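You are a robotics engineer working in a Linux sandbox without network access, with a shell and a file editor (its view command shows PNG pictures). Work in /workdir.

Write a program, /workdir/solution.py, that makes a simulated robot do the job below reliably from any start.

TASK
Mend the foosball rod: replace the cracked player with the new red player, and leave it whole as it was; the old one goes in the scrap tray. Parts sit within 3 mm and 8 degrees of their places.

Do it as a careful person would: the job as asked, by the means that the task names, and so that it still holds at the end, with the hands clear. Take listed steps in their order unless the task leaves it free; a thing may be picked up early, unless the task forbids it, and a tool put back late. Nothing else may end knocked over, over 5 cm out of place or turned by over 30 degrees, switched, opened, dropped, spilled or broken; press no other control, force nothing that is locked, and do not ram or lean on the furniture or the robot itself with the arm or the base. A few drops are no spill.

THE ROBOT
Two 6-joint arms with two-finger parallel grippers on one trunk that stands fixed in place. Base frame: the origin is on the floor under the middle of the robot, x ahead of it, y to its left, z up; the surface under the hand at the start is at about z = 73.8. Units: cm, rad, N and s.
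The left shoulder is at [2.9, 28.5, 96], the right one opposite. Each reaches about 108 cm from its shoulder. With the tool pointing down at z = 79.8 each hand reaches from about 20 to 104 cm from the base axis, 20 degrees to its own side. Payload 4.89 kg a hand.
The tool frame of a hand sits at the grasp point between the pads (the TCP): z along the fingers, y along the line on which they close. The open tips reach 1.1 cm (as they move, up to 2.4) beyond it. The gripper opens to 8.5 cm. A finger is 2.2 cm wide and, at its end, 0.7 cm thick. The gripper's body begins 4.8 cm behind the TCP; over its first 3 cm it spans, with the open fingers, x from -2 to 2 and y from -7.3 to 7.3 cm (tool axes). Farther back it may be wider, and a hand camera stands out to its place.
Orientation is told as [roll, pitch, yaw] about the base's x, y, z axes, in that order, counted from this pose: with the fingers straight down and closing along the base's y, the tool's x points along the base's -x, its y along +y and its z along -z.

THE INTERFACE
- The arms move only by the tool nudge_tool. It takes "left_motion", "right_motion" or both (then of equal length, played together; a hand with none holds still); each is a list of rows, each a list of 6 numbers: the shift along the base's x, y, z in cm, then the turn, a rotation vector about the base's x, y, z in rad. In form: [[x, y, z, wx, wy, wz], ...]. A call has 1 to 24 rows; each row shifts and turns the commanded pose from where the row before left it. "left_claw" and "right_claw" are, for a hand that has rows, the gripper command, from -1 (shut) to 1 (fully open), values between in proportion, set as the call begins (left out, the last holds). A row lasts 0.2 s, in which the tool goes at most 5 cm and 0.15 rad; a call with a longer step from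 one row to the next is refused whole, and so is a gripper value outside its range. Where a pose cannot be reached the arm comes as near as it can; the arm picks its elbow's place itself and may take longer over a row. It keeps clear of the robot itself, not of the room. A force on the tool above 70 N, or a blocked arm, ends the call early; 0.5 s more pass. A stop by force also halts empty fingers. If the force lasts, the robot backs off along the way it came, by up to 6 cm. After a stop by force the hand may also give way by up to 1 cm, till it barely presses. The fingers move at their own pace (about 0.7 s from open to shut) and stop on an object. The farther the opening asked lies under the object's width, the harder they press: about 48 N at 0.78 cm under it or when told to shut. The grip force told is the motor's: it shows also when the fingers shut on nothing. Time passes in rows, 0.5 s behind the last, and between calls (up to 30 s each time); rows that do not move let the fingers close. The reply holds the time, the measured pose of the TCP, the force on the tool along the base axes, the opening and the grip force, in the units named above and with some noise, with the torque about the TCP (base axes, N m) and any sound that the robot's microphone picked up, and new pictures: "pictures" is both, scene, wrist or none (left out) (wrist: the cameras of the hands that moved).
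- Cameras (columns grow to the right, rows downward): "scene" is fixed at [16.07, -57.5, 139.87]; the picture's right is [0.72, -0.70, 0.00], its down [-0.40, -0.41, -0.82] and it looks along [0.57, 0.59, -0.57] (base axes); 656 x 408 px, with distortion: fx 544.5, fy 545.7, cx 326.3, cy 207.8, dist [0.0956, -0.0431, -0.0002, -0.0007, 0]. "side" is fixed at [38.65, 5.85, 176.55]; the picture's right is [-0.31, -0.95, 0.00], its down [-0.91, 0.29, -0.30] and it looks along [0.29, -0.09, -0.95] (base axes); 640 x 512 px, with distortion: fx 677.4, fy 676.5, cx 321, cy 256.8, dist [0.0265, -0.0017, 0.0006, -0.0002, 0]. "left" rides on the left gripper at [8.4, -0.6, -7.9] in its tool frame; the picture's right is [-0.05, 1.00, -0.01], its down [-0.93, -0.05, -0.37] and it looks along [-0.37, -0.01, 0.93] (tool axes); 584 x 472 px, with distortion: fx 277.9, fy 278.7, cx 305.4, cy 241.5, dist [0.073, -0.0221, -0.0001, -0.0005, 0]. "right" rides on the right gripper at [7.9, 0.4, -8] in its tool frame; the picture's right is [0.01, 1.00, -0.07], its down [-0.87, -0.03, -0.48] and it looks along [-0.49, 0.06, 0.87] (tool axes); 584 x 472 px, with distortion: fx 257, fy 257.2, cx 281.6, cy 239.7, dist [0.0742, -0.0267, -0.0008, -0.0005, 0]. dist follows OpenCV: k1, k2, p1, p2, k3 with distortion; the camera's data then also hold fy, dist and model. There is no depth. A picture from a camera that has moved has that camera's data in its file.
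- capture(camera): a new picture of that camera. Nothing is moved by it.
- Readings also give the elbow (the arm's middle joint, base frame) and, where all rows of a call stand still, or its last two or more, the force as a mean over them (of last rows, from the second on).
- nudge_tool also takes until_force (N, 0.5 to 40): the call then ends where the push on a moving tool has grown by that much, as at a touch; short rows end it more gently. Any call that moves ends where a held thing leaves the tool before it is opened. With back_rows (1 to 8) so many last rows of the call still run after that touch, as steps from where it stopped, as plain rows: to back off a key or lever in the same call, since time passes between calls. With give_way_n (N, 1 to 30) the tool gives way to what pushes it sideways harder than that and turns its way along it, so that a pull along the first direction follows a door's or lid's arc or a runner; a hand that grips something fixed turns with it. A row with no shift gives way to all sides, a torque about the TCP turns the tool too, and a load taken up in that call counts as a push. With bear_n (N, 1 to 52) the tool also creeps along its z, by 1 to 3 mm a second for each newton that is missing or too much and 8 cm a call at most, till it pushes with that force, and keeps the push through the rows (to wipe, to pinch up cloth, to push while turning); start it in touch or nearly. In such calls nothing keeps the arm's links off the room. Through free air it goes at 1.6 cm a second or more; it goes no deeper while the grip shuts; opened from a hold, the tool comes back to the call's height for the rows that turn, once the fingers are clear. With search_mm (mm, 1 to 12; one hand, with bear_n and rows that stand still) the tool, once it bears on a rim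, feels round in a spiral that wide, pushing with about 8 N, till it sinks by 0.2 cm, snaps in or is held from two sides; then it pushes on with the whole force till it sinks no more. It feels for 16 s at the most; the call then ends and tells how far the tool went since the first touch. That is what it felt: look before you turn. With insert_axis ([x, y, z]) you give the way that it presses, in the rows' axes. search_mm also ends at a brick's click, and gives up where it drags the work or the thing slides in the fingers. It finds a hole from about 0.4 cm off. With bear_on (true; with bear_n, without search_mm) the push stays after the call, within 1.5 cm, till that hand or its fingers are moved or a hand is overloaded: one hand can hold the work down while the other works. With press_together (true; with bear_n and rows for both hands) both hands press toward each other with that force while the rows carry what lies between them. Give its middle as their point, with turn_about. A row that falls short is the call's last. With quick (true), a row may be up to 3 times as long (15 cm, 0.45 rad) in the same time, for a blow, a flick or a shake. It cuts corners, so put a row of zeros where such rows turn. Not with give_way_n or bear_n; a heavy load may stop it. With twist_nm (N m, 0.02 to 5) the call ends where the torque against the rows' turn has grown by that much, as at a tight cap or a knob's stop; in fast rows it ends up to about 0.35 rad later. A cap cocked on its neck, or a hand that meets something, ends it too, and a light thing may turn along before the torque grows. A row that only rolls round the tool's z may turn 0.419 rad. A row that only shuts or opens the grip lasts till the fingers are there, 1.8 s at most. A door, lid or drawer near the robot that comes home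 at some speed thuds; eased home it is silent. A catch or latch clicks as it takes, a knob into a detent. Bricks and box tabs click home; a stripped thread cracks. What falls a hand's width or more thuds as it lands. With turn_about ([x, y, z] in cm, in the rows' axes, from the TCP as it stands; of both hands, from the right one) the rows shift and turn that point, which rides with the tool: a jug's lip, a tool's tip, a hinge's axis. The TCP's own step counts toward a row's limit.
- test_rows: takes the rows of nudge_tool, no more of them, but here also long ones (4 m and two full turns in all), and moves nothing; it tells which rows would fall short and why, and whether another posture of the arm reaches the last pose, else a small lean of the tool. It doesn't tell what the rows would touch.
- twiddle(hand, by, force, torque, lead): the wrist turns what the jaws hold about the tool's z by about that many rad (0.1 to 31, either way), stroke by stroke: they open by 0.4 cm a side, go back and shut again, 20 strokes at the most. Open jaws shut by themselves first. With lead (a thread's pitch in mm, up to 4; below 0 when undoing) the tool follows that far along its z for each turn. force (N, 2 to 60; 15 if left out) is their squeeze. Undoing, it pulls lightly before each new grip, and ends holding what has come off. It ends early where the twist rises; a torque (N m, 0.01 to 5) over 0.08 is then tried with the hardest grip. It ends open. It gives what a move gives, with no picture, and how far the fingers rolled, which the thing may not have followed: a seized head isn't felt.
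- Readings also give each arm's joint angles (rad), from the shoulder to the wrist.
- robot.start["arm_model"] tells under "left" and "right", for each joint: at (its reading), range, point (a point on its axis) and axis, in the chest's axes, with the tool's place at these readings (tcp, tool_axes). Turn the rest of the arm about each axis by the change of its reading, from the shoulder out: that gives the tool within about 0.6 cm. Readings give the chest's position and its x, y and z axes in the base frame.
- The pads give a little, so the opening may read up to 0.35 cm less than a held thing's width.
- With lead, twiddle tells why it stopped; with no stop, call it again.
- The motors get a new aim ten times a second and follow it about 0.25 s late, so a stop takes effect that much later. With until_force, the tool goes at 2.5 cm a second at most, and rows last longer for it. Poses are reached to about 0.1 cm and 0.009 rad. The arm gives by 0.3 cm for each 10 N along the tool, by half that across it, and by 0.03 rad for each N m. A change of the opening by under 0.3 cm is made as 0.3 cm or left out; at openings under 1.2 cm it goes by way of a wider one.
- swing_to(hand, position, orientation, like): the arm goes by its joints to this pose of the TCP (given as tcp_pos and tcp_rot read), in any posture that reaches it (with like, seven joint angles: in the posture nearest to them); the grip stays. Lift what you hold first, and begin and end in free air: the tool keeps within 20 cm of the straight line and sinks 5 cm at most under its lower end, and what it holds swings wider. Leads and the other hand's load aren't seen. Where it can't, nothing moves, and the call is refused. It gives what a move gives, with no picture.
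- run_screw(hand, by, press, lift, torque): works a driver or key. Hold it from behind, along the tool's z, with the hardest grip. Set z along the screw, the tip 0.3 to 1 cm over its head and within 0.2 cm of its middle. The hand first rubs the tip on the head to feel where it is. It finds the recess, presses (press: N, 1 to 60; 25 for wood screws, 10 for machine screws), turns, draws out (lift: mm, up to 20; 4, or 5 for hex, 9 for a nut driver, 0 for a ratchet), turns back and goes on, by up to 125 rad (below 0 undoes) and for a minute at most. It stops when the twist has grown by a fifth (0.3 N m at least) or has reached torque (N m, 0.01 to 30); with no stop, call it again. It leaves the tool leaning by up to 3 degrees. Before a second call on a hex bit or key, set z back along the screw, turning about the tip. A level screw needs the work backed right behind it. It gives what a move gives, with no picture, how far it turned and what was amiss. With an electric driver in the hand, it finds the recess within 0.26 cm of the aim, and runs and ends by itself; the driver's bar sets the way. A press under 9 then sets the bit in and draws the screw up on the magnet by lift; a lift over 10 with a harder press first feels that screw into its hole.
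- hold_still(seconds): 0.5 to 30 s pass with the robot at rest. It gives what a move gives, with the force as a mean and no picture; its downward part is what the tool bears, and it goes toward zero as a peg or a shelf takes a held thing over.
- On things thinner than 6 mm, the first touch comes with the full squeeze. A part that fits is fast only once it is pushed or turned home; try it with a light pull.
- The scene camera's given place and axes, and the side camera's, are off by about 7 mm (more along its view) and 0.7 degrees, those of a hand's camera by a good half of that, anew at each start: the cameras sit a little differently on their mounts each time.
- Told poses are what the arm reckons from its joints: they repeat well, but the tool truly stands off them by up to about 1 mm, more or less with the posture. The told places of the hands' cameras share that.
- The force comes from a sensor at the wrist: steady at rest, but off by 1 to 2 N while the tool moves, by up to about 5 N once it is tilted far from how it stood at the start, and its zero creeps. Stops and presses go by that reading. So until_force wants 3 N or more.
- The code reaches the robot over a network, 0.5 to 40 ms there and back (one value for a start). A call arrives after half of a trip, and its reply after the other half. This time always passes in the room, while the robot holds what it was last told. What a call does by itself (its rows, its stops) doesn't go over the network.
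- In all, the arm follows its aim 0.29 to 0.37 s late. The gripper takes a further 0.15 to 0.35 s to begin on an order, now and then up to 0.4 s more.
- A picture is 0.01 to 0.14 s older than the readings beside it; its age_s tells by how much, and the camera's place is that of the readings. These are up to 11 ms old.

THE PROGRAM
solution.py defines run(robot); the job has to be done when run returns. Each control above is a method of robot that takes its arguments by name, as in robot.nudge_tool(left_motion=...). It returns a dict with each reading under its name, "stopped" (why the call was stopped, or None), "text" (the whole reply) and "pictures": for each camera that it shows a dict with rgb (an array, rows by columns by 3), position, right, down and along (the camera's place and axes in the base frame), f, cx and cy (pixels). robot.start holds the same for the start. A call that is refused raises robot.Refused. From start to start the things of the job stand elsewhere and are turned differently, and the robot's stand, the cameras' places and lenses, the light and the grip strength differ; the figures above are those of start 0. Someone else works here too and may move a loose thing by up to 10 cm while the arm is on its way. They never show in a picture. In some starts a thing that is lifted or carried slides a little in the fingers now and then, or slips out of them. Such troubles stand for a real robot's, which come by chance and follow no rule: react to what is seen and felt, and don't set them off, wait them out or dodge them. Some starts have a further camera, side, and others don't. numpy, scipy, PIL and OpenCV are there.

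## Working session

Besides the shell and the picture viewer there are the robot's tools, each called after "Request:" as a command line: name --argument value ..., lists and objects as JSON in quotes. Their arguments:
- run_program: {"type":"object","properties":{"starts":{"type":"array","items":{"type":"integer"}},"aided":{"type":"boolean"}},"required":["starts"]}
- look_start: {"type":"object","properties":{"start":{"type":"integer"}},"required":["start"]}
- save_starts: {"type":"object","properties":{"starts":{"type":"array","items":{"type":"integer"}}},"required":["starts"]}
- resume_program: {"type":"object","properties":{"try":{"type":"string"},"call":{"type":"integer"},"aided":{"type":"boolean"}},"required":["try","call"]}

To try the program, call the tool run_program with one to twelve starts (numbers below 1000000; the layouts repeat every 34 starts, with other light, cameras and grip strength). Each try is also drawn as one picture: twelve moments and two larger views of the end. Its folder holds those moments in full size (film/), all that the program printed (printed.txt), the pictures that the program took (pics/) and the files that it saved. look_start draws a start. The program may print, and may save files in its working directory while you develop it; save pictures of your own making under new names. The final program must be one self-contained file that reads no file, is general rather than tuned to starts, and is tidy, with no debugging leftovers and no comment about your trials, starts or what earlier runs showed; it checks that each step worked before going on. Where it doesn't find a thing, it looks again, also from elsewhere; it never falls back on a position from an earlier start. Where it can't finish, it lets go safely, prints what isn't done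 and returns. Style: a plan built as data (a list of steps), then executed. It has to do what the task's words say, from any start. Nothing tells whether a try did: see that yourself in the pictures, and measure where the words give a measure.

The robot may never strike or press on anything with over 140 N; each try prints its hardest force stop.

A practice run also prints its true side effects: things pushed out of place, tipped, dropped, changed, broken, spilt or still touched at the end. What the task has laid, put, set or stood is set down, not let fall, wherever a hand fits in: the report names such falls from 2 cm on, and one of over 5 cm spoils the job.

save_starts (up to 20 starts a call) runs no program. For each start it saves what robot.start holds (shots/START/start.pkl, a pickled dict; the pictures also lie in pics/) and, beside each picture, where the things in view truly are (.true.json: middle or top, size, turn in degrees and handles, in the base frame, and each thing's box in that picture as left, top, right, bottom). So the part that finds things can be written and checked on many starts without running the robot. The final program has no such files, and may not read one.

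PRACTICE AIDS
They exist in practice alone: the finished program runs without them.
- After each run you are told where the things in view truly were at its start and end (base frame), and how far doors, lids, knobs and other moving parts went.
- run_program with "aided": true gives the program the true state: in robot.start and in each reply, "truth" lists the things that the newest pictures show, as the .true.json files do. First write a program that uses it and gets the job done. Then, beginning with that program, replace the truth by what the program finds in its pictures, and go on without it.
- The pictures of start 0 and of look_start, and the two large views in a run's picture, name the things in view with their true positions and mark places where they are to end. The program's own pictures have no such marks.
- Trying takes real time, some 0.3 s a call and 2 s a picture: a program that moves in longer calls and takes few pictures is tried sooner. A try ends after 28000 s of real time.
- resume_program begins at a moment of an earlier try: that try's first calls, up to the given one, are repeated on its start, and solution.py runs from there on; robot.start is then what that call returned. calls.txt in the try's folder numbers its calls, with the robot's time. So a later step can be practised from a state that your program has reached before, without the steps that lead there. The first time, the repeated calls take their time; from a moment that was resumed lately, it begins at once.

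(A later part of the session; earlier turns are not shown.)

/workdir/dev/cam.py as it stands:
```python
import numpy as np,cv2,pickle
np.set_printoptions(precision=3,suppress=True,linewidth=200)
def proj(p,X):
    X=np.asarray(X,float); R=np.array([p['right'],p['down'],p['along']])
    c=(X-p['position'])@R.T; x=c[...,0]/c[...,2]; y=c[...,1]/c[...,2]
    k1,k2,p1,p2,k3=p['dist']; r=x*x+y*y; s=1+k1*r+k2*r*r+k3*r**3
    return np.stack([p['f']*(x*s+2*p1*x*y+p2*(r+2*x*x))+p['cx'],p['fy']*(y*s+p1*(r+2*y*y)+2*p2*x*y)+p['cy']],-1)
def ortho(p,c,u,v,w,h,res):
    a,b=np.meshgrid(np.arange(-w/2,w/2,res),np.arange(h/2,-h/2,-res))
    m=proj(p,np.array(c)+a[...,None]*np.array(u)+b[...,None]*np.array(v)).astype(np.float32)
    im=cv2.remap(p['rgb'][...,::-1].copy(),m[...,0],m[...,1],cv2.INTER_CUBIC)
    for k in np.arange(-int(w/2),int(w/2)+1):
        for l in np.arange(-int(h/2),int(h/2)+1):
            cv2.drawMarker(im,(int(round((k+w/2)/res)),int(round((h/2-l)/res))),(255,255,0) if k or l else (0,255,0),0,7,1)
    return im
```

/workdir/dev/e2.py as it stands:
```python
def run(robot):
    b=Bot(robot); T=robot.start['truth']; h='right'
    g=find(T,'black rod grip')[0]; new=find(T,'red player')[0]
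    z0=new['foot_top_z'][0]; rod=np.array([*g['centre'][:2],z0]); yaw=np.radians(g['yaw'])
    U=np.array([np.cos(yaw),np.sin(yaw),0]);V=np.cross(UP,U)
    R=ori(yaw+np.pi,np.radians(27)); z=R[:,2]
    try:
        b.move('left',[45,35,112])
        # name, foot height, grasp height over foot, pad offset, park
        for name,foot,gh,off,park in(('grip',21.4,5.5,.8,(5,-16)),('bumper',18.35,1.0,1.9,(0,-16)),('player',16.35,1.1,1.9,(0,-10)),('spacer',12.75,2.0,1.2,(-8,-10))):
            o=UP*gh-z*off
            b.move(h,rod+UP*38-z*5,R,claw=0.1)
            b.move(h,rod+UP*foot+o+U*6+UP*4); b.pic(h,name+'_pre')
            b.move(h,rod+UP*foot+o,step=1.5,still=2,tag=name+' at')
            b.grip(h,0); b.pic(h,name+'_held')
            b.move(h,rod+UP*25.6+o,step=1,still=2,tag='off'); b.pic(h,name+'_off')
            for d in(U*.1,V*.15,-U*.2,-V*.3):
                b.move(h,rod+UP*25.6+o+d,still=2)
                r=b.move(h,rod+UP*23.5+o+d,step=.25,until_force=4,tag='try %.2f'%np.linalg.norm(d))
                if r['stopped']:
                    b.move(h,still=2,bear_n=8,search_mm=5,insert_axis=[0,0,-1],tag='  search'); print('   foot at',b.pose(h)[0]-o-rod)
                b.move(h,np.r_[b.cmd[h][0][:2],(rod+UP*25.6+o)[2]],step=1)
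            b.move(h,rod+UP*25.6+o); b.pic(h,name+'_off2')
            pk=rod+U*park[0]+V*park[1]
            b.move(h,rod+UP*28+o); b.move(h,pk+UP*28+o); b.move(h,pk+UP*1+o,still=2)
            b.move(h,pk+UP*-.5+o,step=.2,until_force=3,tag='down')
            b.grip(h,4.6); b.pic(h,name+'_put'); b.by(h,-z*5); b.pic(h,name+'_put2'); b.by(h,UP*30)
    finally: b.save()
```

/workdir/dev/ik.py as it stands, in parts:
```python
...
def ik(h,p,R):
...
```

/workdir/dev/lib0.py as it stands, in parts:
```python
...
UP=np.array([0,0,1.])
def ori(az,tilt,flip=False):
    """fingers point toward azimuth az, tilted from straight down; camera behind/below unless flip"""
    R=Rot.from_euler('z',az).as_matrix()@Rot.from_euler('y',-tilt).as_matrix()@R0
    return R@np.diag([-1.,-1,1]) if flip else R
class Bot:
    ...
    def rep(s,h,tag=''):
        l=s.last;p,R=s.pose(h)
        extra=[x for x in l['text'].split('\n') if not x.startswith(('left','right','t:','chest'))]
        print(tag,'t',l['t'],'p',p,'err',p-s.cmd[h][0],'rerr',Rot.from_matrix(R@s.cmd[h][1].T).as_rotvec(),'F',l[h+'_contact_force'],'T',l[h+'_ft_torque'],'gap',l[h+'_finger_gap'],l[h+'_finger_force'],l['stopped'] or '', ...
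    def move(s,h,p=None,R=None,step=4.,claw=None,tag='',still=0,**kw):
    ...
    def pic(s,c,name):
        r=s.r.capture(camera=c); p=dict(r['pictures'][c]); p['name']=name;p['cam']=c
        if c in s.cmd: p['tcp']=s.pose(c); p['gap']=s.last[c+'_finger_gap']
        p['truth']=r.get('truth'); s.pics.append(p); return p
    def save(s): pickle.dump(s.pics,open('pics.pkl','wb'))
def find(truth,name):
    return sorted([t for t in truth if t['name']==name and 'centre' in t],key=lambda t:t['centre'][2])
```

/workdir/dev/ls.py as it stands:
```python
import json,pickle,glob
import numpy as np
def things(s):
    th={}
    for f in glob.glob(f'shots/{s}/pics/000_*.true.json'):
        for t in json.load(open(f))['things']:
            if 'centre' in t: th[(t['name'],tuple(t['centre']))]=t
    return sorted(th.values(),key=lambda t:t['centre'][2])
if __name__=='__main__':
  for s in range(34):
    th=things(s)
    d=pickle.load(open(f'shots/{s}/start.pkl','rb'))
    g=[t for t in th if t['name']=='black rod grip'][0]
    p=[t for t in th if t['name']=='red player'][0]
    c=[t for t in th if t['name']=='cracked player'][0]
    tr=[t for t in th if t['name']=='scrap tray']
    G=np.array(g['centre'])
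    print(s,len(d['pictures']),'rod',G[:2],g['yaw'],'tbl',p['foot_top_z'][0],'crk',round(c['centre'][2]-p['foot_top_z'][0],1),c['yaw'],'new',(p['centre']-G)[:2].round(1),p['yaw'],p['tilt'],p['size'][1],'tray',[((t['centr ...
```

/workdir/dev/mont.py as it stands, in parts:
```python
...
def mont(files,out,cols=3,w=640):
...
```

```bash
cd /workdir; d=$(ls -d runs/* | tail -1); sed -e 's/rerr [^F]*//' -e 's/stopped in row.*asked.*/STOP/' -e 's/ T \[[^]]*\]//' $d/printed.txt
```

```text
grip at t 8.0 p [ 69.48  -6.2  101.39] err [ 0.024  0.06  -0.023] F [-0.3, 0.9, 1.1] gap 4.72 0.0  
grip t 10.0 p [ 69.48  -6.22 101.41] err [ 0.024  0.04  -0.003] F [0.0, 0.7, 1.3] gap 2.54 47.7  
off t 12.1 p [ 69.45  -6.23 105.55] err [-0.006  0.03  -0.063] F [-0.2, 1.3, 0.6] gap 2.54 47.5  ['heard: pop']
try 0.10 t 15.8 p [ 69.46  -6.26 103.5 ] err [ 0.016  0.1   -0.013] F [1.3, 4.2, 1.5] gap 2.54 47.8  
try 0.15 t 20.8 p [ 69.54  -6.21 103.86] err [-0.065  0.069  0.347] F [-1.3, 1.5, 0.5] gap 2.54 47.3 STOP
  search t 41.0 p [ 69.37  -6.22 101.51] err [-0.17 -0.01 -2.35] F [2.5, 2.8, 6.5] gap 2.54 48.0  ['the right tool went since the first touch: [-0.18, -0.01, 0.0]']
   foot at [-0.086  0.04  21.497]
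try 0.20 t 46.3 p [ 69.35  -6.18 103.2 ] err [-0.13  -0.118 -0.313] F [0.3, 1.4, 0.8] gap 2.54 48.0  
try 0.30 t 50.6 p [ 69.04  -6.32 104.39] err [-0.118 -0.096  0.877] F [0.0, 1.6, 2.0] gap 2.54 48.0 STOP
  search t 57.4 p [ 69.39  -6.18 101.52] err [ 0.35  0.14 -2.87] F [-0.3, 1.7, 2.3] gap 2.54 47.7 stopped in row 3 (right hand): it sank and bears again, or is held from two sides; the commanded pose is now the measured one ['the right tool went since the first touch: [0.36, 0.15, -2.85]', 'stopped in row 3 (right hand): it sank and bears again, or is held from two sides; the commanded pose is now the measured one']
   foot at [-0.066  0.08  21.507]
down t 66.7 p [52.94 -9.24 80.01] err [-0.026  0.033  0.497] F [0.1, 1.4, 1.5] gap 2.54 47.7 STOP
grip t 68.6 p [52.94 -9.24 80.  ] err [ 0.    0.   -0.01] F [-0.1, 1.6, 1.2] gap 4.56 0.1  
bumper at t 77.3 p [69.46 -6.8  94.91] err [ 0.065 -0.044  0.067] F [0.0, 1.4, 1.0] gap 4.56 0.0  
grip t 79.4 p [69.46 -6.8  94.92] err [ 0.065 -0.044  0.077] F [0.0, 1.5, 1.5] gap 2.26 48.2  
off t 82.0 p [ 69.45  -6.77 102.13] err [ 0.055 -0.014  0.037] F [-0.3, 1.3, 0.3] gap 2.26 47.5  
try 0.10 t 85.6 p [ 69.45  -6.82 100.56] err [0.067 0.035 0.567] F [-0.3, 2.4, 0.5] gap 2.26 47.1 STOP
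  search t 93.8 p [69.46 -6.69 94.92] err [ 0.01  0.13 -5.64] F [-0.6, 0.8, 2.0] gap 2.26 47.6 stopped in row 3 (right hand): it sank and bears again, or is held from two sides; the commanded pose is now the measured one ['the right tool went since the first touch: [0.02, 0.11, 0.02]', 'stopped in row 3 (right hand): it sank and bears again, or is held from two sides; the commanded pose is now the measured one']
   foot at [ 0.065  0.066 18.427]
try 0.15 t 99.4 p [ 69.55  -6.77 100.67] err [0.006 0.004 0.677] F [-0.8, 1.3, 1.4] gap 2.26 47.5 STOP
  search t 105.1 p [69.45 -6.77 94.91] err [-0.1   0.   -5.76] F [-0.4, 1.6, 1.8] gap 2.26 47.8 stopped in row 3 (right hand): it sank and bears again, or is held from two sides; the commanded pose is now the measured one ['the right tool went since the first touch: [-0.03, 0.0, -5.66]', 'stopped in row 3 (right hand): it sank and bears again, or is held from two sides; the commanded pose is now the measured one']
   foot at [ 0.055 -0.014 18.417]
try 0.20 t 110.9 p [ 69.43  -6.64 100.63] err [ 0.011 -0.082  0.637] F [0.0, 0.7, 1.1] gap 2.26 47.7 STOP
  search t 118.3 p [69.43 -6.73 94.91] err [ 0.   -0.09 -5.72] F [0.0, 1.4, 2.2] gap 2.26 47.9 stopped in row 3 (right hand): it sank and bears again, or is held from two sides; the commanded pose is now the measured one ['the right tool went since the first touch: [-0.02, -0.1, -5.76]', 'stopped in row 3 (right hand): it sank and bears again, or is held from two sides; the commanded pose is now the measured one']
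   foot at [ 0.035  0.026 18.417]
try 0.30 t 124.0 p [ 69.19  -6.75 100.84] err [ 0.093 -0.03   0.847] F [1.3, 0.9, 1.1] gap 2.26 48.4 STOP
  search t 132.0 p [69.37 -6.78 94.89] err [ 0.18 -0.03 -5.95] F [0.5, 1.3, 2.2] gap 2.26 47.6 stopped in row 3 (right hand): it sank and bears again, or is held from two sides; the commanded pose is now the measured one ['the right tool went since the first touch: [0.18, -0.04, -5.93]', 'stopped in row 3 (right hand): it sank and bears again, or is held from two sides; the commanded pose is now the measured one']
   foot at [-0.025 -0.024 18.397]
down t 140.9 p [53.54 -4.78 77.46] err [0.026 0.026 1.467] F [0.2, 1.6, 1.4] gap 2.26 47.9 STOP
grip t 142.7 p [53.54 -4.78 77.46] err [0. 0. 0.] F [0.1, 1.5, 1.0] gap 4.56 0.0  
player at t 151.3 p [69.4  -6.76 92.96] err [ 0.005 -0.004  0.017] F [-0.3, 1.1, 0.6] gap 4.56 0.0  
grip t 153.4 p [69.4  -6.77 92.97] err [ 0.005 -0.014  0.027] F [-0.1, 1.1, 1.1] gap 1.72 48.5  
off t 156.4 p [ 69.41  -6.77 102.17] err [ 0.015 -0.014 -0.023] F [0.0, 1.7, 0.4] gap 1.72 47.7  
try 0.10 t 160.1 p [ 69.43  -6.83 100.63] err [0.047 0.025 0.537] F [0.3, 1.2, 0.5] gap 1.72 47.7 STOP
  search t 174.9 p [69.46 -6.74 92.97] err [ 0.03  0.09 -7.66] F [-0.8, 0.8, 2.8] gap 1.72 48.1 stopped in row 3 (right hand): it sank and bears again, or is held from two sides; the commanded pose is now the measured one ['the right tool went since the first touch: [0.06, 0.06, 0.01]', 'stopped in row 3 (right hand): it sank and bears again, or is held from two sides; the commanded pose is now the measured one']
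   foot at [ 0.065  0.016 16.377]
try 0.15 t 181.0 p [ 69.57  -6.75 100.71] err [0.026 0.024 0.617] F [-2.7, 1.2, 1.7] gap 1.72 47.3 STOP
  search t 187.9 p [69.37 -6.76 92.98] err [-0.2  -0.01 -7.73] F [-0.3, 1.8, 1.4] gap 1.72 47.6 stopped in row 3 (right hand): it sank and bears again, or is held from two sides; the commanded pose is now the measured one ['the right tool went since the first touch: [-0.13, 0.02, -7.63]', 'stopped in row 3 (right hand): it sank and bears again, or is held from two sides; the commanded pose is now the measured one']
   foot at [-0.025 -0.004 16.387]
try 0.20 t 193.9 p [ 69.39  -6.55 100.92] err [-0.029  0.008  0.827] F [0.3, -0.5, 1.6] gap 1.72 47.4 STOP
  search t 202.7 p [69.38 -6.81 92.95] err [-0.01 -0.26 -7.97] F [0.3, 1.8, 4.2] gap 1.72 47.6  ['the right tool went since the first touch: [-0.01, -0.11, -7.71]']
   foot at [-0.015 -0.054 16.357]
try 0.30 t 208.6 p [ 69.04  -6.68 100.93] err [-0.057  0.04   0.837] F [0.3, 1.0, 1.2] gap 1.72 47.6 STOP
  search t 217.4 p [69.35 -6.78 92.96] err [ 0.31 -0.1  -7.97] F [0.0, 1.3, 0.8] gap 1.72 47.3  ['the right tool went since the first touch: [0.24, -0.08, -7.85]']
   foot at [-0.045 -0.024 16.367]
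down t 227.2 p [59.4  -5.5  76.75] err [-0.069  0.037  0.657] F [0.3, 1.9, 1.8] gap 1.72 47.9 STOP
grip t 229.2 p [59.39 -5.5  76.75] err [-0.01  0.    0.  ] F [-0.1, 1.6, 0.5] gap 4.64 0.1  
spacer at t 237.6 p [69.46 -6.46 89.65] err [ 0.026 -0.019  0.031] F [-0.1, 1.1, 1.1] gap 4.64 0.1  
grip t 239.7 p [69.46 -6.46 89.65] err [ 0.026 -0.019  0.031] F [-0.1, 1.3, 1.1] gap 1.48 47.4  
off t 243.3 p [ 69.44  -6.48 102.42] err [ 0.006 -0.039 -0.049] F [0.2, 1.2, 0.4] gap 1.48 47.6  
try 0.10 t 247.0 p [ 69.47  -6.55 100.92] err [ 0.049 -0.01   0.551] F [-0.1, 1.6, 0.4] gap 1.48 47.9 STOP
  search t 259.6 p [69.47 -6.48 92.93] err [ 0.    0.07 -7.99] F [0.8, 6.0, 2.6] gap 1.48 47.9  
   foot at [ 0.036 -0.039 16.061]
try 0.15 t 265.7 p [ 69.54  -6.54 100.98] err [-0.042 -0.081  0.611] F [-0.2, 1.9, 1.0] gap 1.48 47.4 STOP
  search t 278.4 p [69.51 -6.51 92.98] err [-0.03  0.03 -8.  ] F [-1.8, 3.8, 1.5] gap 1.48 47.9  
   foot at [ 0.076 -0.069 16.111]
try 0.20 t 284.6 p [ 69.49  -6.28 101.01] err [ 0.032 -0.038  0.641] F [0.1, 1.1, 0.4] gap 1.48 47.8 STOP
  search t 297.2 p [69.49 -6.37 93.01] err [ 0.   -0.09 -8.  ] F [-2.9, -1.4, 2.0] gap 1.48 48.1  
   foot at [ 0.056  0.071 16.141]
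try 0.30 t 303.1 p [ 69.26  -6.4  101.15] err [0.124 0.004 0.781] F [0.4, 1.1, 1.3] gap 1.48 47.7 STOP
  search t 313.0 p [69.44 -6.39 93.19] err [ 0.18  0.01 -7.96] F [-0.5, 1.3, 1.1] gap 1.48 47.9  ['the right tool went since the first touch: [0.24, -0.02, -7.96]']
   foot at [ 0.006  0.051 16.321]
 t 321.2 p [60.7   2.76 80.06] err [0.217 0.042 2.191] F [-1.5, 0.7, 8.1] gap 0.0 37.8 stopped in row 9 (right hand): the held thing left the tool; the commanded pose is now the measured one ['heard: thud', 'stopped in row 9 (right hand): the held thing left the tool; the commanded pose is now the measured one']
down t 322.4 p [60.74  2.76 80.08] err [0.257 0.042 3.711] F [-0.5, 0.9, 4.7] gap 0.0 38.4 STOP
grip t 324.4 p [60.72  2.77 80.05] err [-0.02  0.01 -0.03] F [0.1, 1.3, 1.0] gap 4.6 0.0  
```

```bash
cd /workdir; ls runs/004_start0/film; tail -12 runs/004_start0/calls.txt; python3 - <<'E'
import sys; sys.path.insert(0,'dev')
from cam import *; from mont import mont
P=pickle.load(open('runs/004_start0/pics.pkl','rb'))
ims=[]
for p in P:
    if p['name'].endswith(('_pre','_off','_off2','_put2')):
        im=p['rgb'][110:440,130:460,::-1].copy(); im=cv2.rotate(im,cv2.ROTATE_180); cv2.putText(im,p['name'],(4,14),0,.5,(0,255,255)); ims.append(im)
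    if 'spacer' in p['name']: print(p['name'],p['tcp'][0],[t for t in p['truth'] if 'spacer' in t['name']])
mont(ims,'v/a.jpg',4,400)
E
```

```text
00_0s.png
01_18s.png
02_46s.png
03_72s.png
04_94s.png
05_111s.png
06_132s.png
07_156s.png
08_203s.png
09_243s.png
10_278s.png
11_328s.png
128 315.6 s nudge_tool
129 316.4 s nudge_tool
130 316.5 s capture
131 317.3 s nudge_tool
132 318.7 s nudge_tool
133 321.2 s nudge_tool
134 322.4 s nudge_tool
135 324.4 s nudge_tool
136 324.4 s capture
137 325.5 s nudge_tool
138 325.5 s capture
139 327.7 s nudge_tool
spacer_pre [ 68.73 -12.47  93.67] [{'name': 'white spacer', 'centre': [69.5, -5.9, 82.7], 'size': [1.4, 1.5, 3.6], 'yaw': -97.0, 'tilt': 0, 'foot_top_z': [80.9, 84.6]}, {'name': 'white spacer', 'centre': [69.5, -5.9, 88.4], 'size': [1.4, 1.5, 3.6], 'yaw': -97.0, 'tilt': 1, 'foot_top_z': [86.5, 90.2]}]
spacer_held [69.46 -6.46 89.65] [{'name': 'white spacer', 'centre': [69.5, -5.9, 82.8], 'size': [1.4, 1.5, 3.6], 'yaw': -97.0, 'tilt': 0, 'foot_top_z': [80.9, 84.6]}, {'name': 'white spacer', 'centre': [69.5, -5.9, 88.4], 'size': [1.4, 1.5, 3.6], 'yaw': -97.0, 'tilt': 1, 'foot_top_z': [86.5, 90.2]}]
spacer_off [ 69.44  -6.48 102.42] [{'name': 'white spacer', 'centre': [69.5, -5.9, 82.8], 'size': [1.4, 1.5, 3.6], 'yaw': -97.0, 'tilt': 0, 'foot_top_z': [80.9, 84.6]}, {'name': 'white spacer', 'centre': [69.5, -5.9, 101.2], 'size': [1.4, 1.5, 3.6], 'yaw': -97.0, 'tilt': 0, 'foot_top_z': [99.4, 103.0]}]
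spacer_off2 [ 69.44  -6.41 102.48] [{'name': 'white spacer', 'centre': [69.5, -5.9, 82.8], 'size': [1.4, 1.5, 3.6], 'yaw': -97.0, 'tilt': 0, 'foot_top_z': [80.9, 84.6]}, {'name': 'white spacer', 'centre': [69.5, -5.9, 101.2], 'size': [1.4, 1.5, 3.6], 'yaw': -98.0, 'tilt': 0, 'foot_top_z': [99.4, 103.0]}]
spacer_put [60.72  2.77 80.05] [{'name': 'white spacer', 'centre': [69.5, -5.9, 82.8], 'size': [1.4, 1.5, 3.6], 'yaw': -97.0, 'tilt': 0, 'foot_top_z': [80.9, 84.6]}, {'name': 'white spacer', 'centre': [62.9, 2.9, 74.5], 'size': [1.4, 1.5, 3.6], 'yaw': -110.0, 'tilt': 90, 'foot_top_z': [73.6, 75.4]}]
spacer_put2 [60.46  0.51 84.51] [{'name': 'white spacer', 'centre': [69.5, -5.9, 82.8], 'size': [1.4, 1.5, 3.6], 'yaw': -97.0, 'tilt': 0, 'foot_top_z': [80.9, 84.6]}, {'name': 'white spacer', 'centre': [62.9, 2.9, 74.5], 'size': [1.4, 1.5, 3.6], 'yaw': -110.0, 'tilt': 90, 'foot_top_z': [73.6, 75.4]}]
```

View /workdir/v/a.jpg

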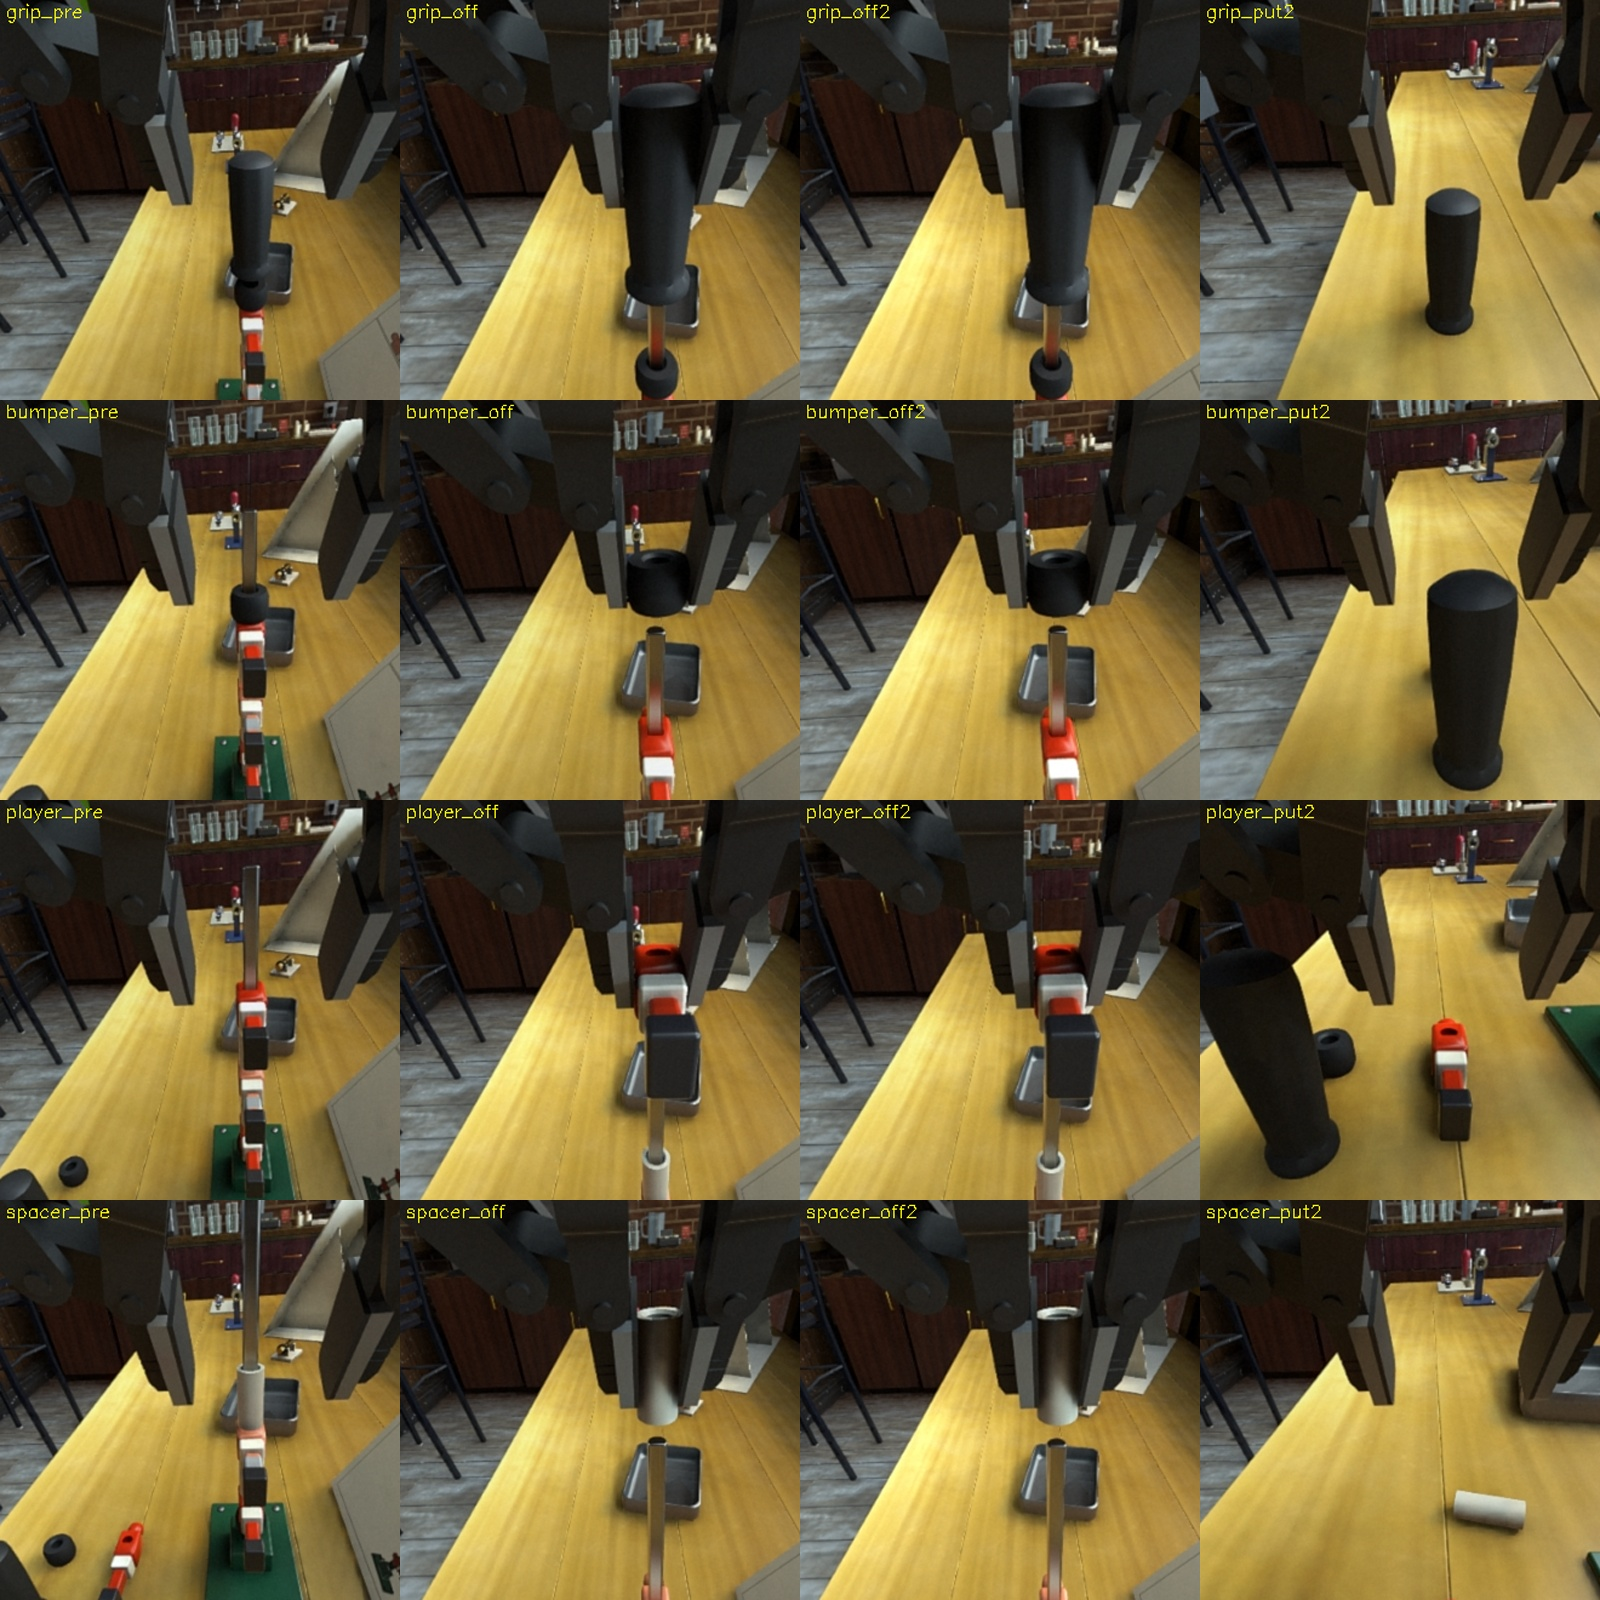

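```bash
cd /workdir; python3 - <<'E'
import sys; sys.path.insert(0,'dev')
from cam import *; from mont import mont; from ls import things
ims=[]
for s in [0,2,4,7,9,12,13,17,18,22,25,26,28,33,10]:
    g=[t for t in things(s) if t['name']=='black rod grip'][0]; z0=g['foot_top_z'][0]-21.4; a=np.radians(g['yaw'])
    U=np.array([np.cos(a),np.sin(a),0]);V=np.cross([0,0,1],U)
    p=pickle.load(open(f'shots/{s}/start.pkl','rb'))['pictures']['side']
    u,v=np.meshgrid(np.arange(-60,60,.2),np.arange(35,-35,-.2))
    m=proj(p,np.array([*g['centre'][:2],z0])+u[...,None]*U+v[...,None]*V).astype(np.float32)
    im=cv2.remap(p['rgb'][...,::-1].copy(),m[...,0],m[...,1],1)
    for x in range(0,600,50):
        for y in range(25,350,50): cv2.drawMarker(im,(x,y),(255,255,0),0,5,1)
    cv2.putText(im,str(s),(4,14),0,.5,(0,255,255)); ims.append(im)
mont(ims,'v/a.jpg',3,560)
E
```

```text
(no output)
```

View /workdir/v/a.jpg

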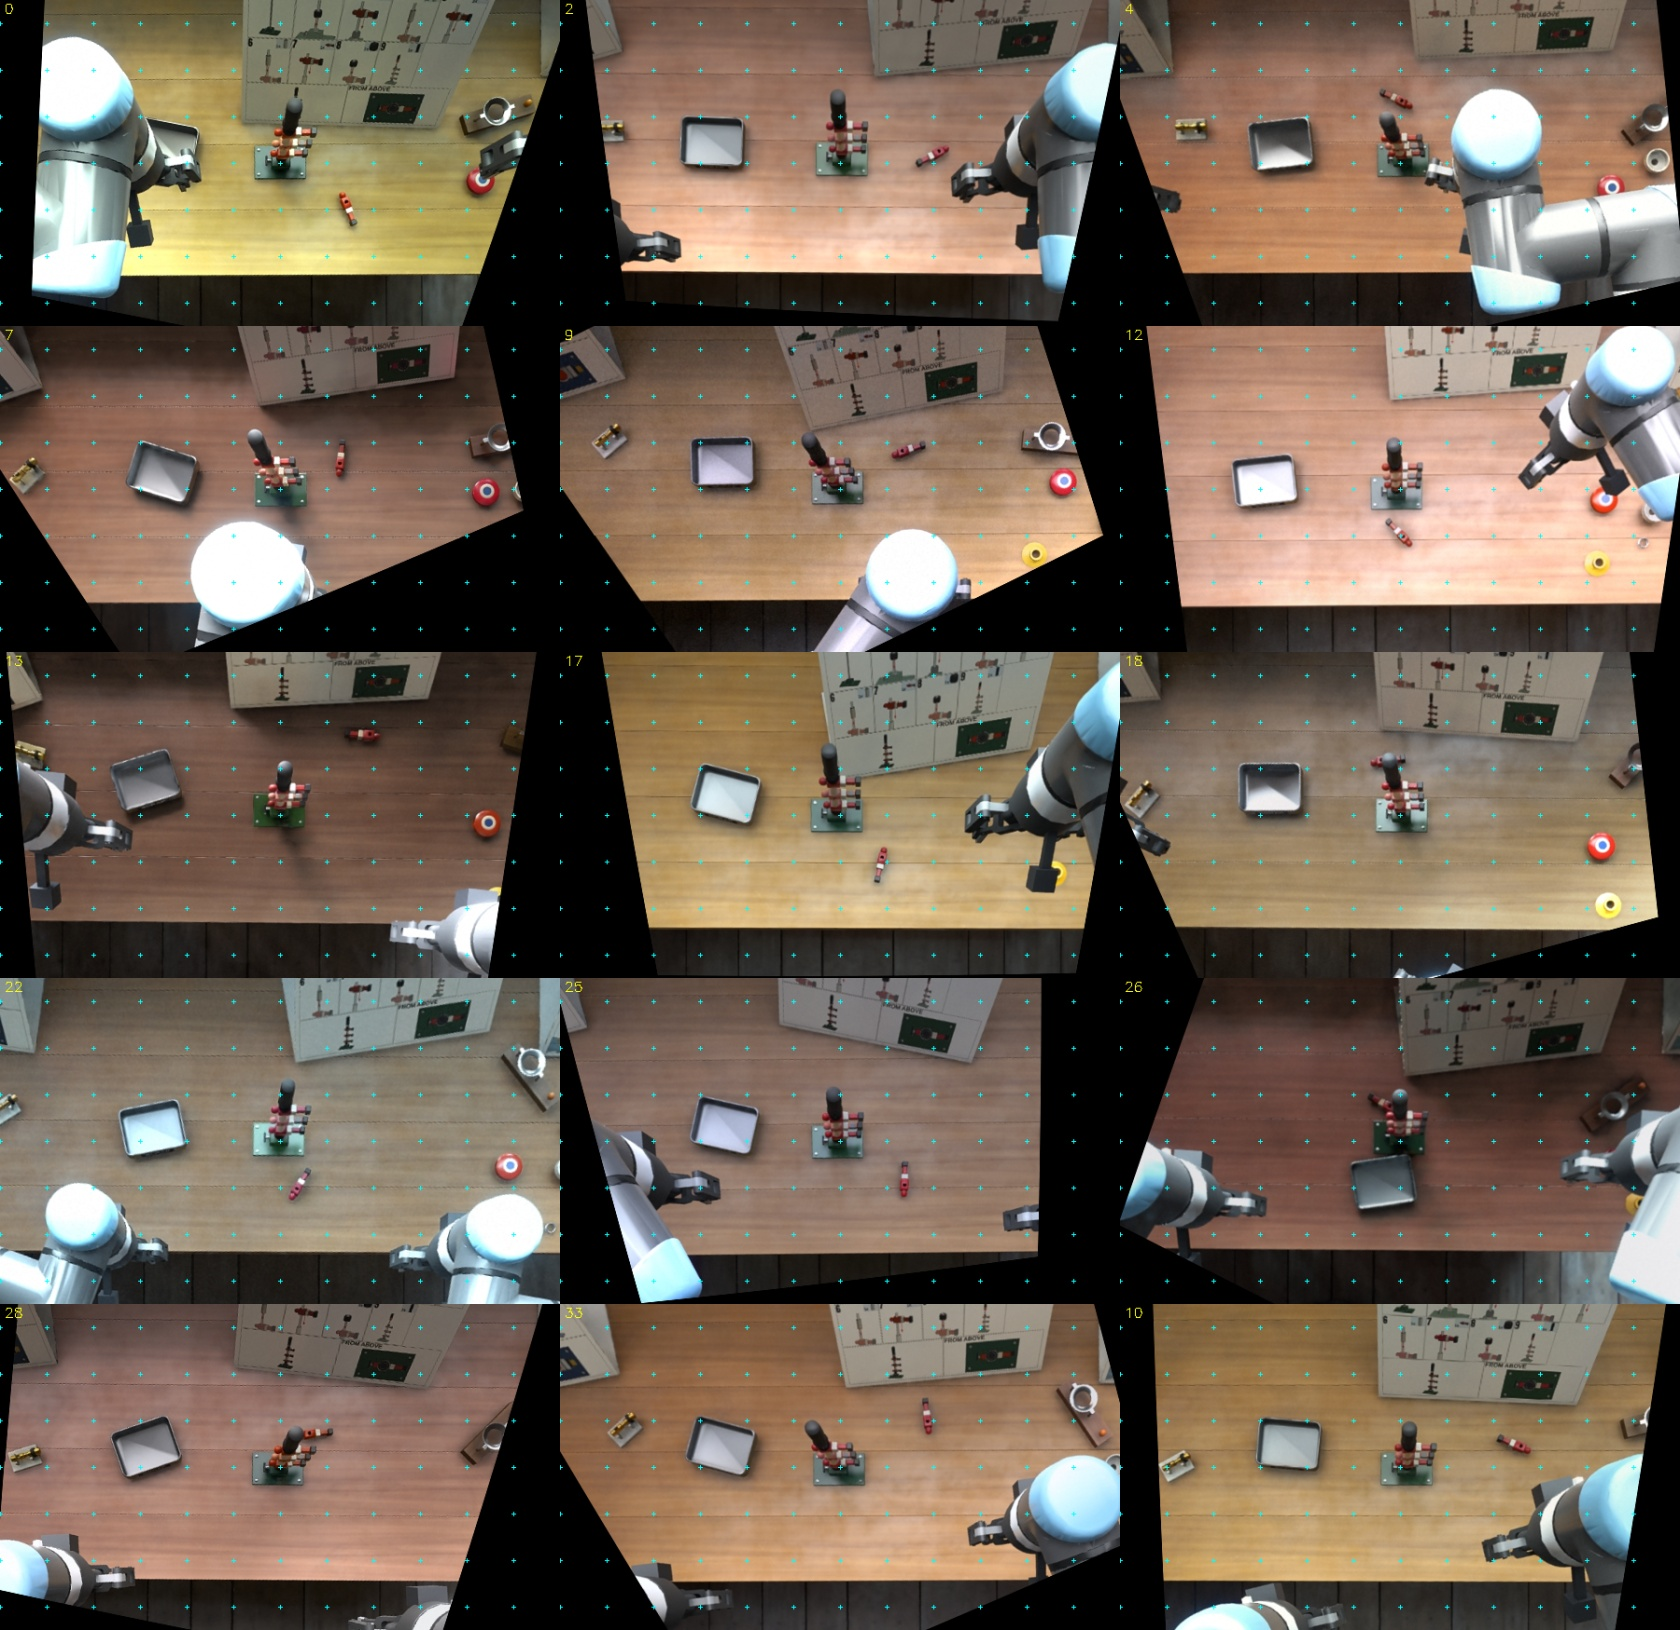

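```bash
cd /workdir; sed -n '/^def ik/,/return np.array(\[pan/p' dev/ik.py > dev/ik0.py; cat > dev/e3.py <<'E'
def run(robot):
    b=Bot(robot); T=robot.start['truth']
    g=find(T,'black rod grip')[0]; new=find(T,'red player')[0]
    z0=new['foot_top_z'][0]; rod=np.array([*g['centre'][:2],z0]); yaw=np.radians(g['yaw'])
    U=np.array([np.cos(yaw),np.sin(yaw),0]);V=np.cross(UP,U); r=np.radians
    d={h:ik(h,rod+UP*30,ori(az,.47))[1] for h,az in(('right',yaw+np.pi),('left',yaw))}
    h=min(d,key=d.get); o='left' if h=='right' else 'right'; s=1 if h=='right' else -1
    try:
        b.move(o,[38,s*58,116])
        for name,hd,tilt,back,side,up in(('over1',0,15,12,-13,36),('over2',0,15,12,13,36),('c1',70,-15,4,-7,36),('c2',75,30,8,0,19),('c3',5,45,8,0,15),('c4',-60,25,8,0,19)):
            az=yaw+np.pi/2+s*r(hd); F=np.array([np.cos(az),np.sin(az),0]); L=np.cross(UP,F)
            R=ori(az,r(tilt)); p=rod-F*back-s*L*side+UP*up
            base=np.array([6,-42*s,p[2]]); k=0
            while ik(h,p,R)[1]>79: p=p+(base-p)/np.linalg.norm(base-p); k+=1
            if name=='c2': b.move(h,p+UP*16-F*2,R)
            b.move(h,p,R,still=1,tag=name+' %d'%k); b.pic(h,name)
    finally: b.save()
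E
cat dev/lib0.py dev/ik0.py dev/e3.py > solution.py; sed -i 's/^        print(tag,/        if l["stopped"]: print(tag,/' solution.py
```

```text
(no output)
```

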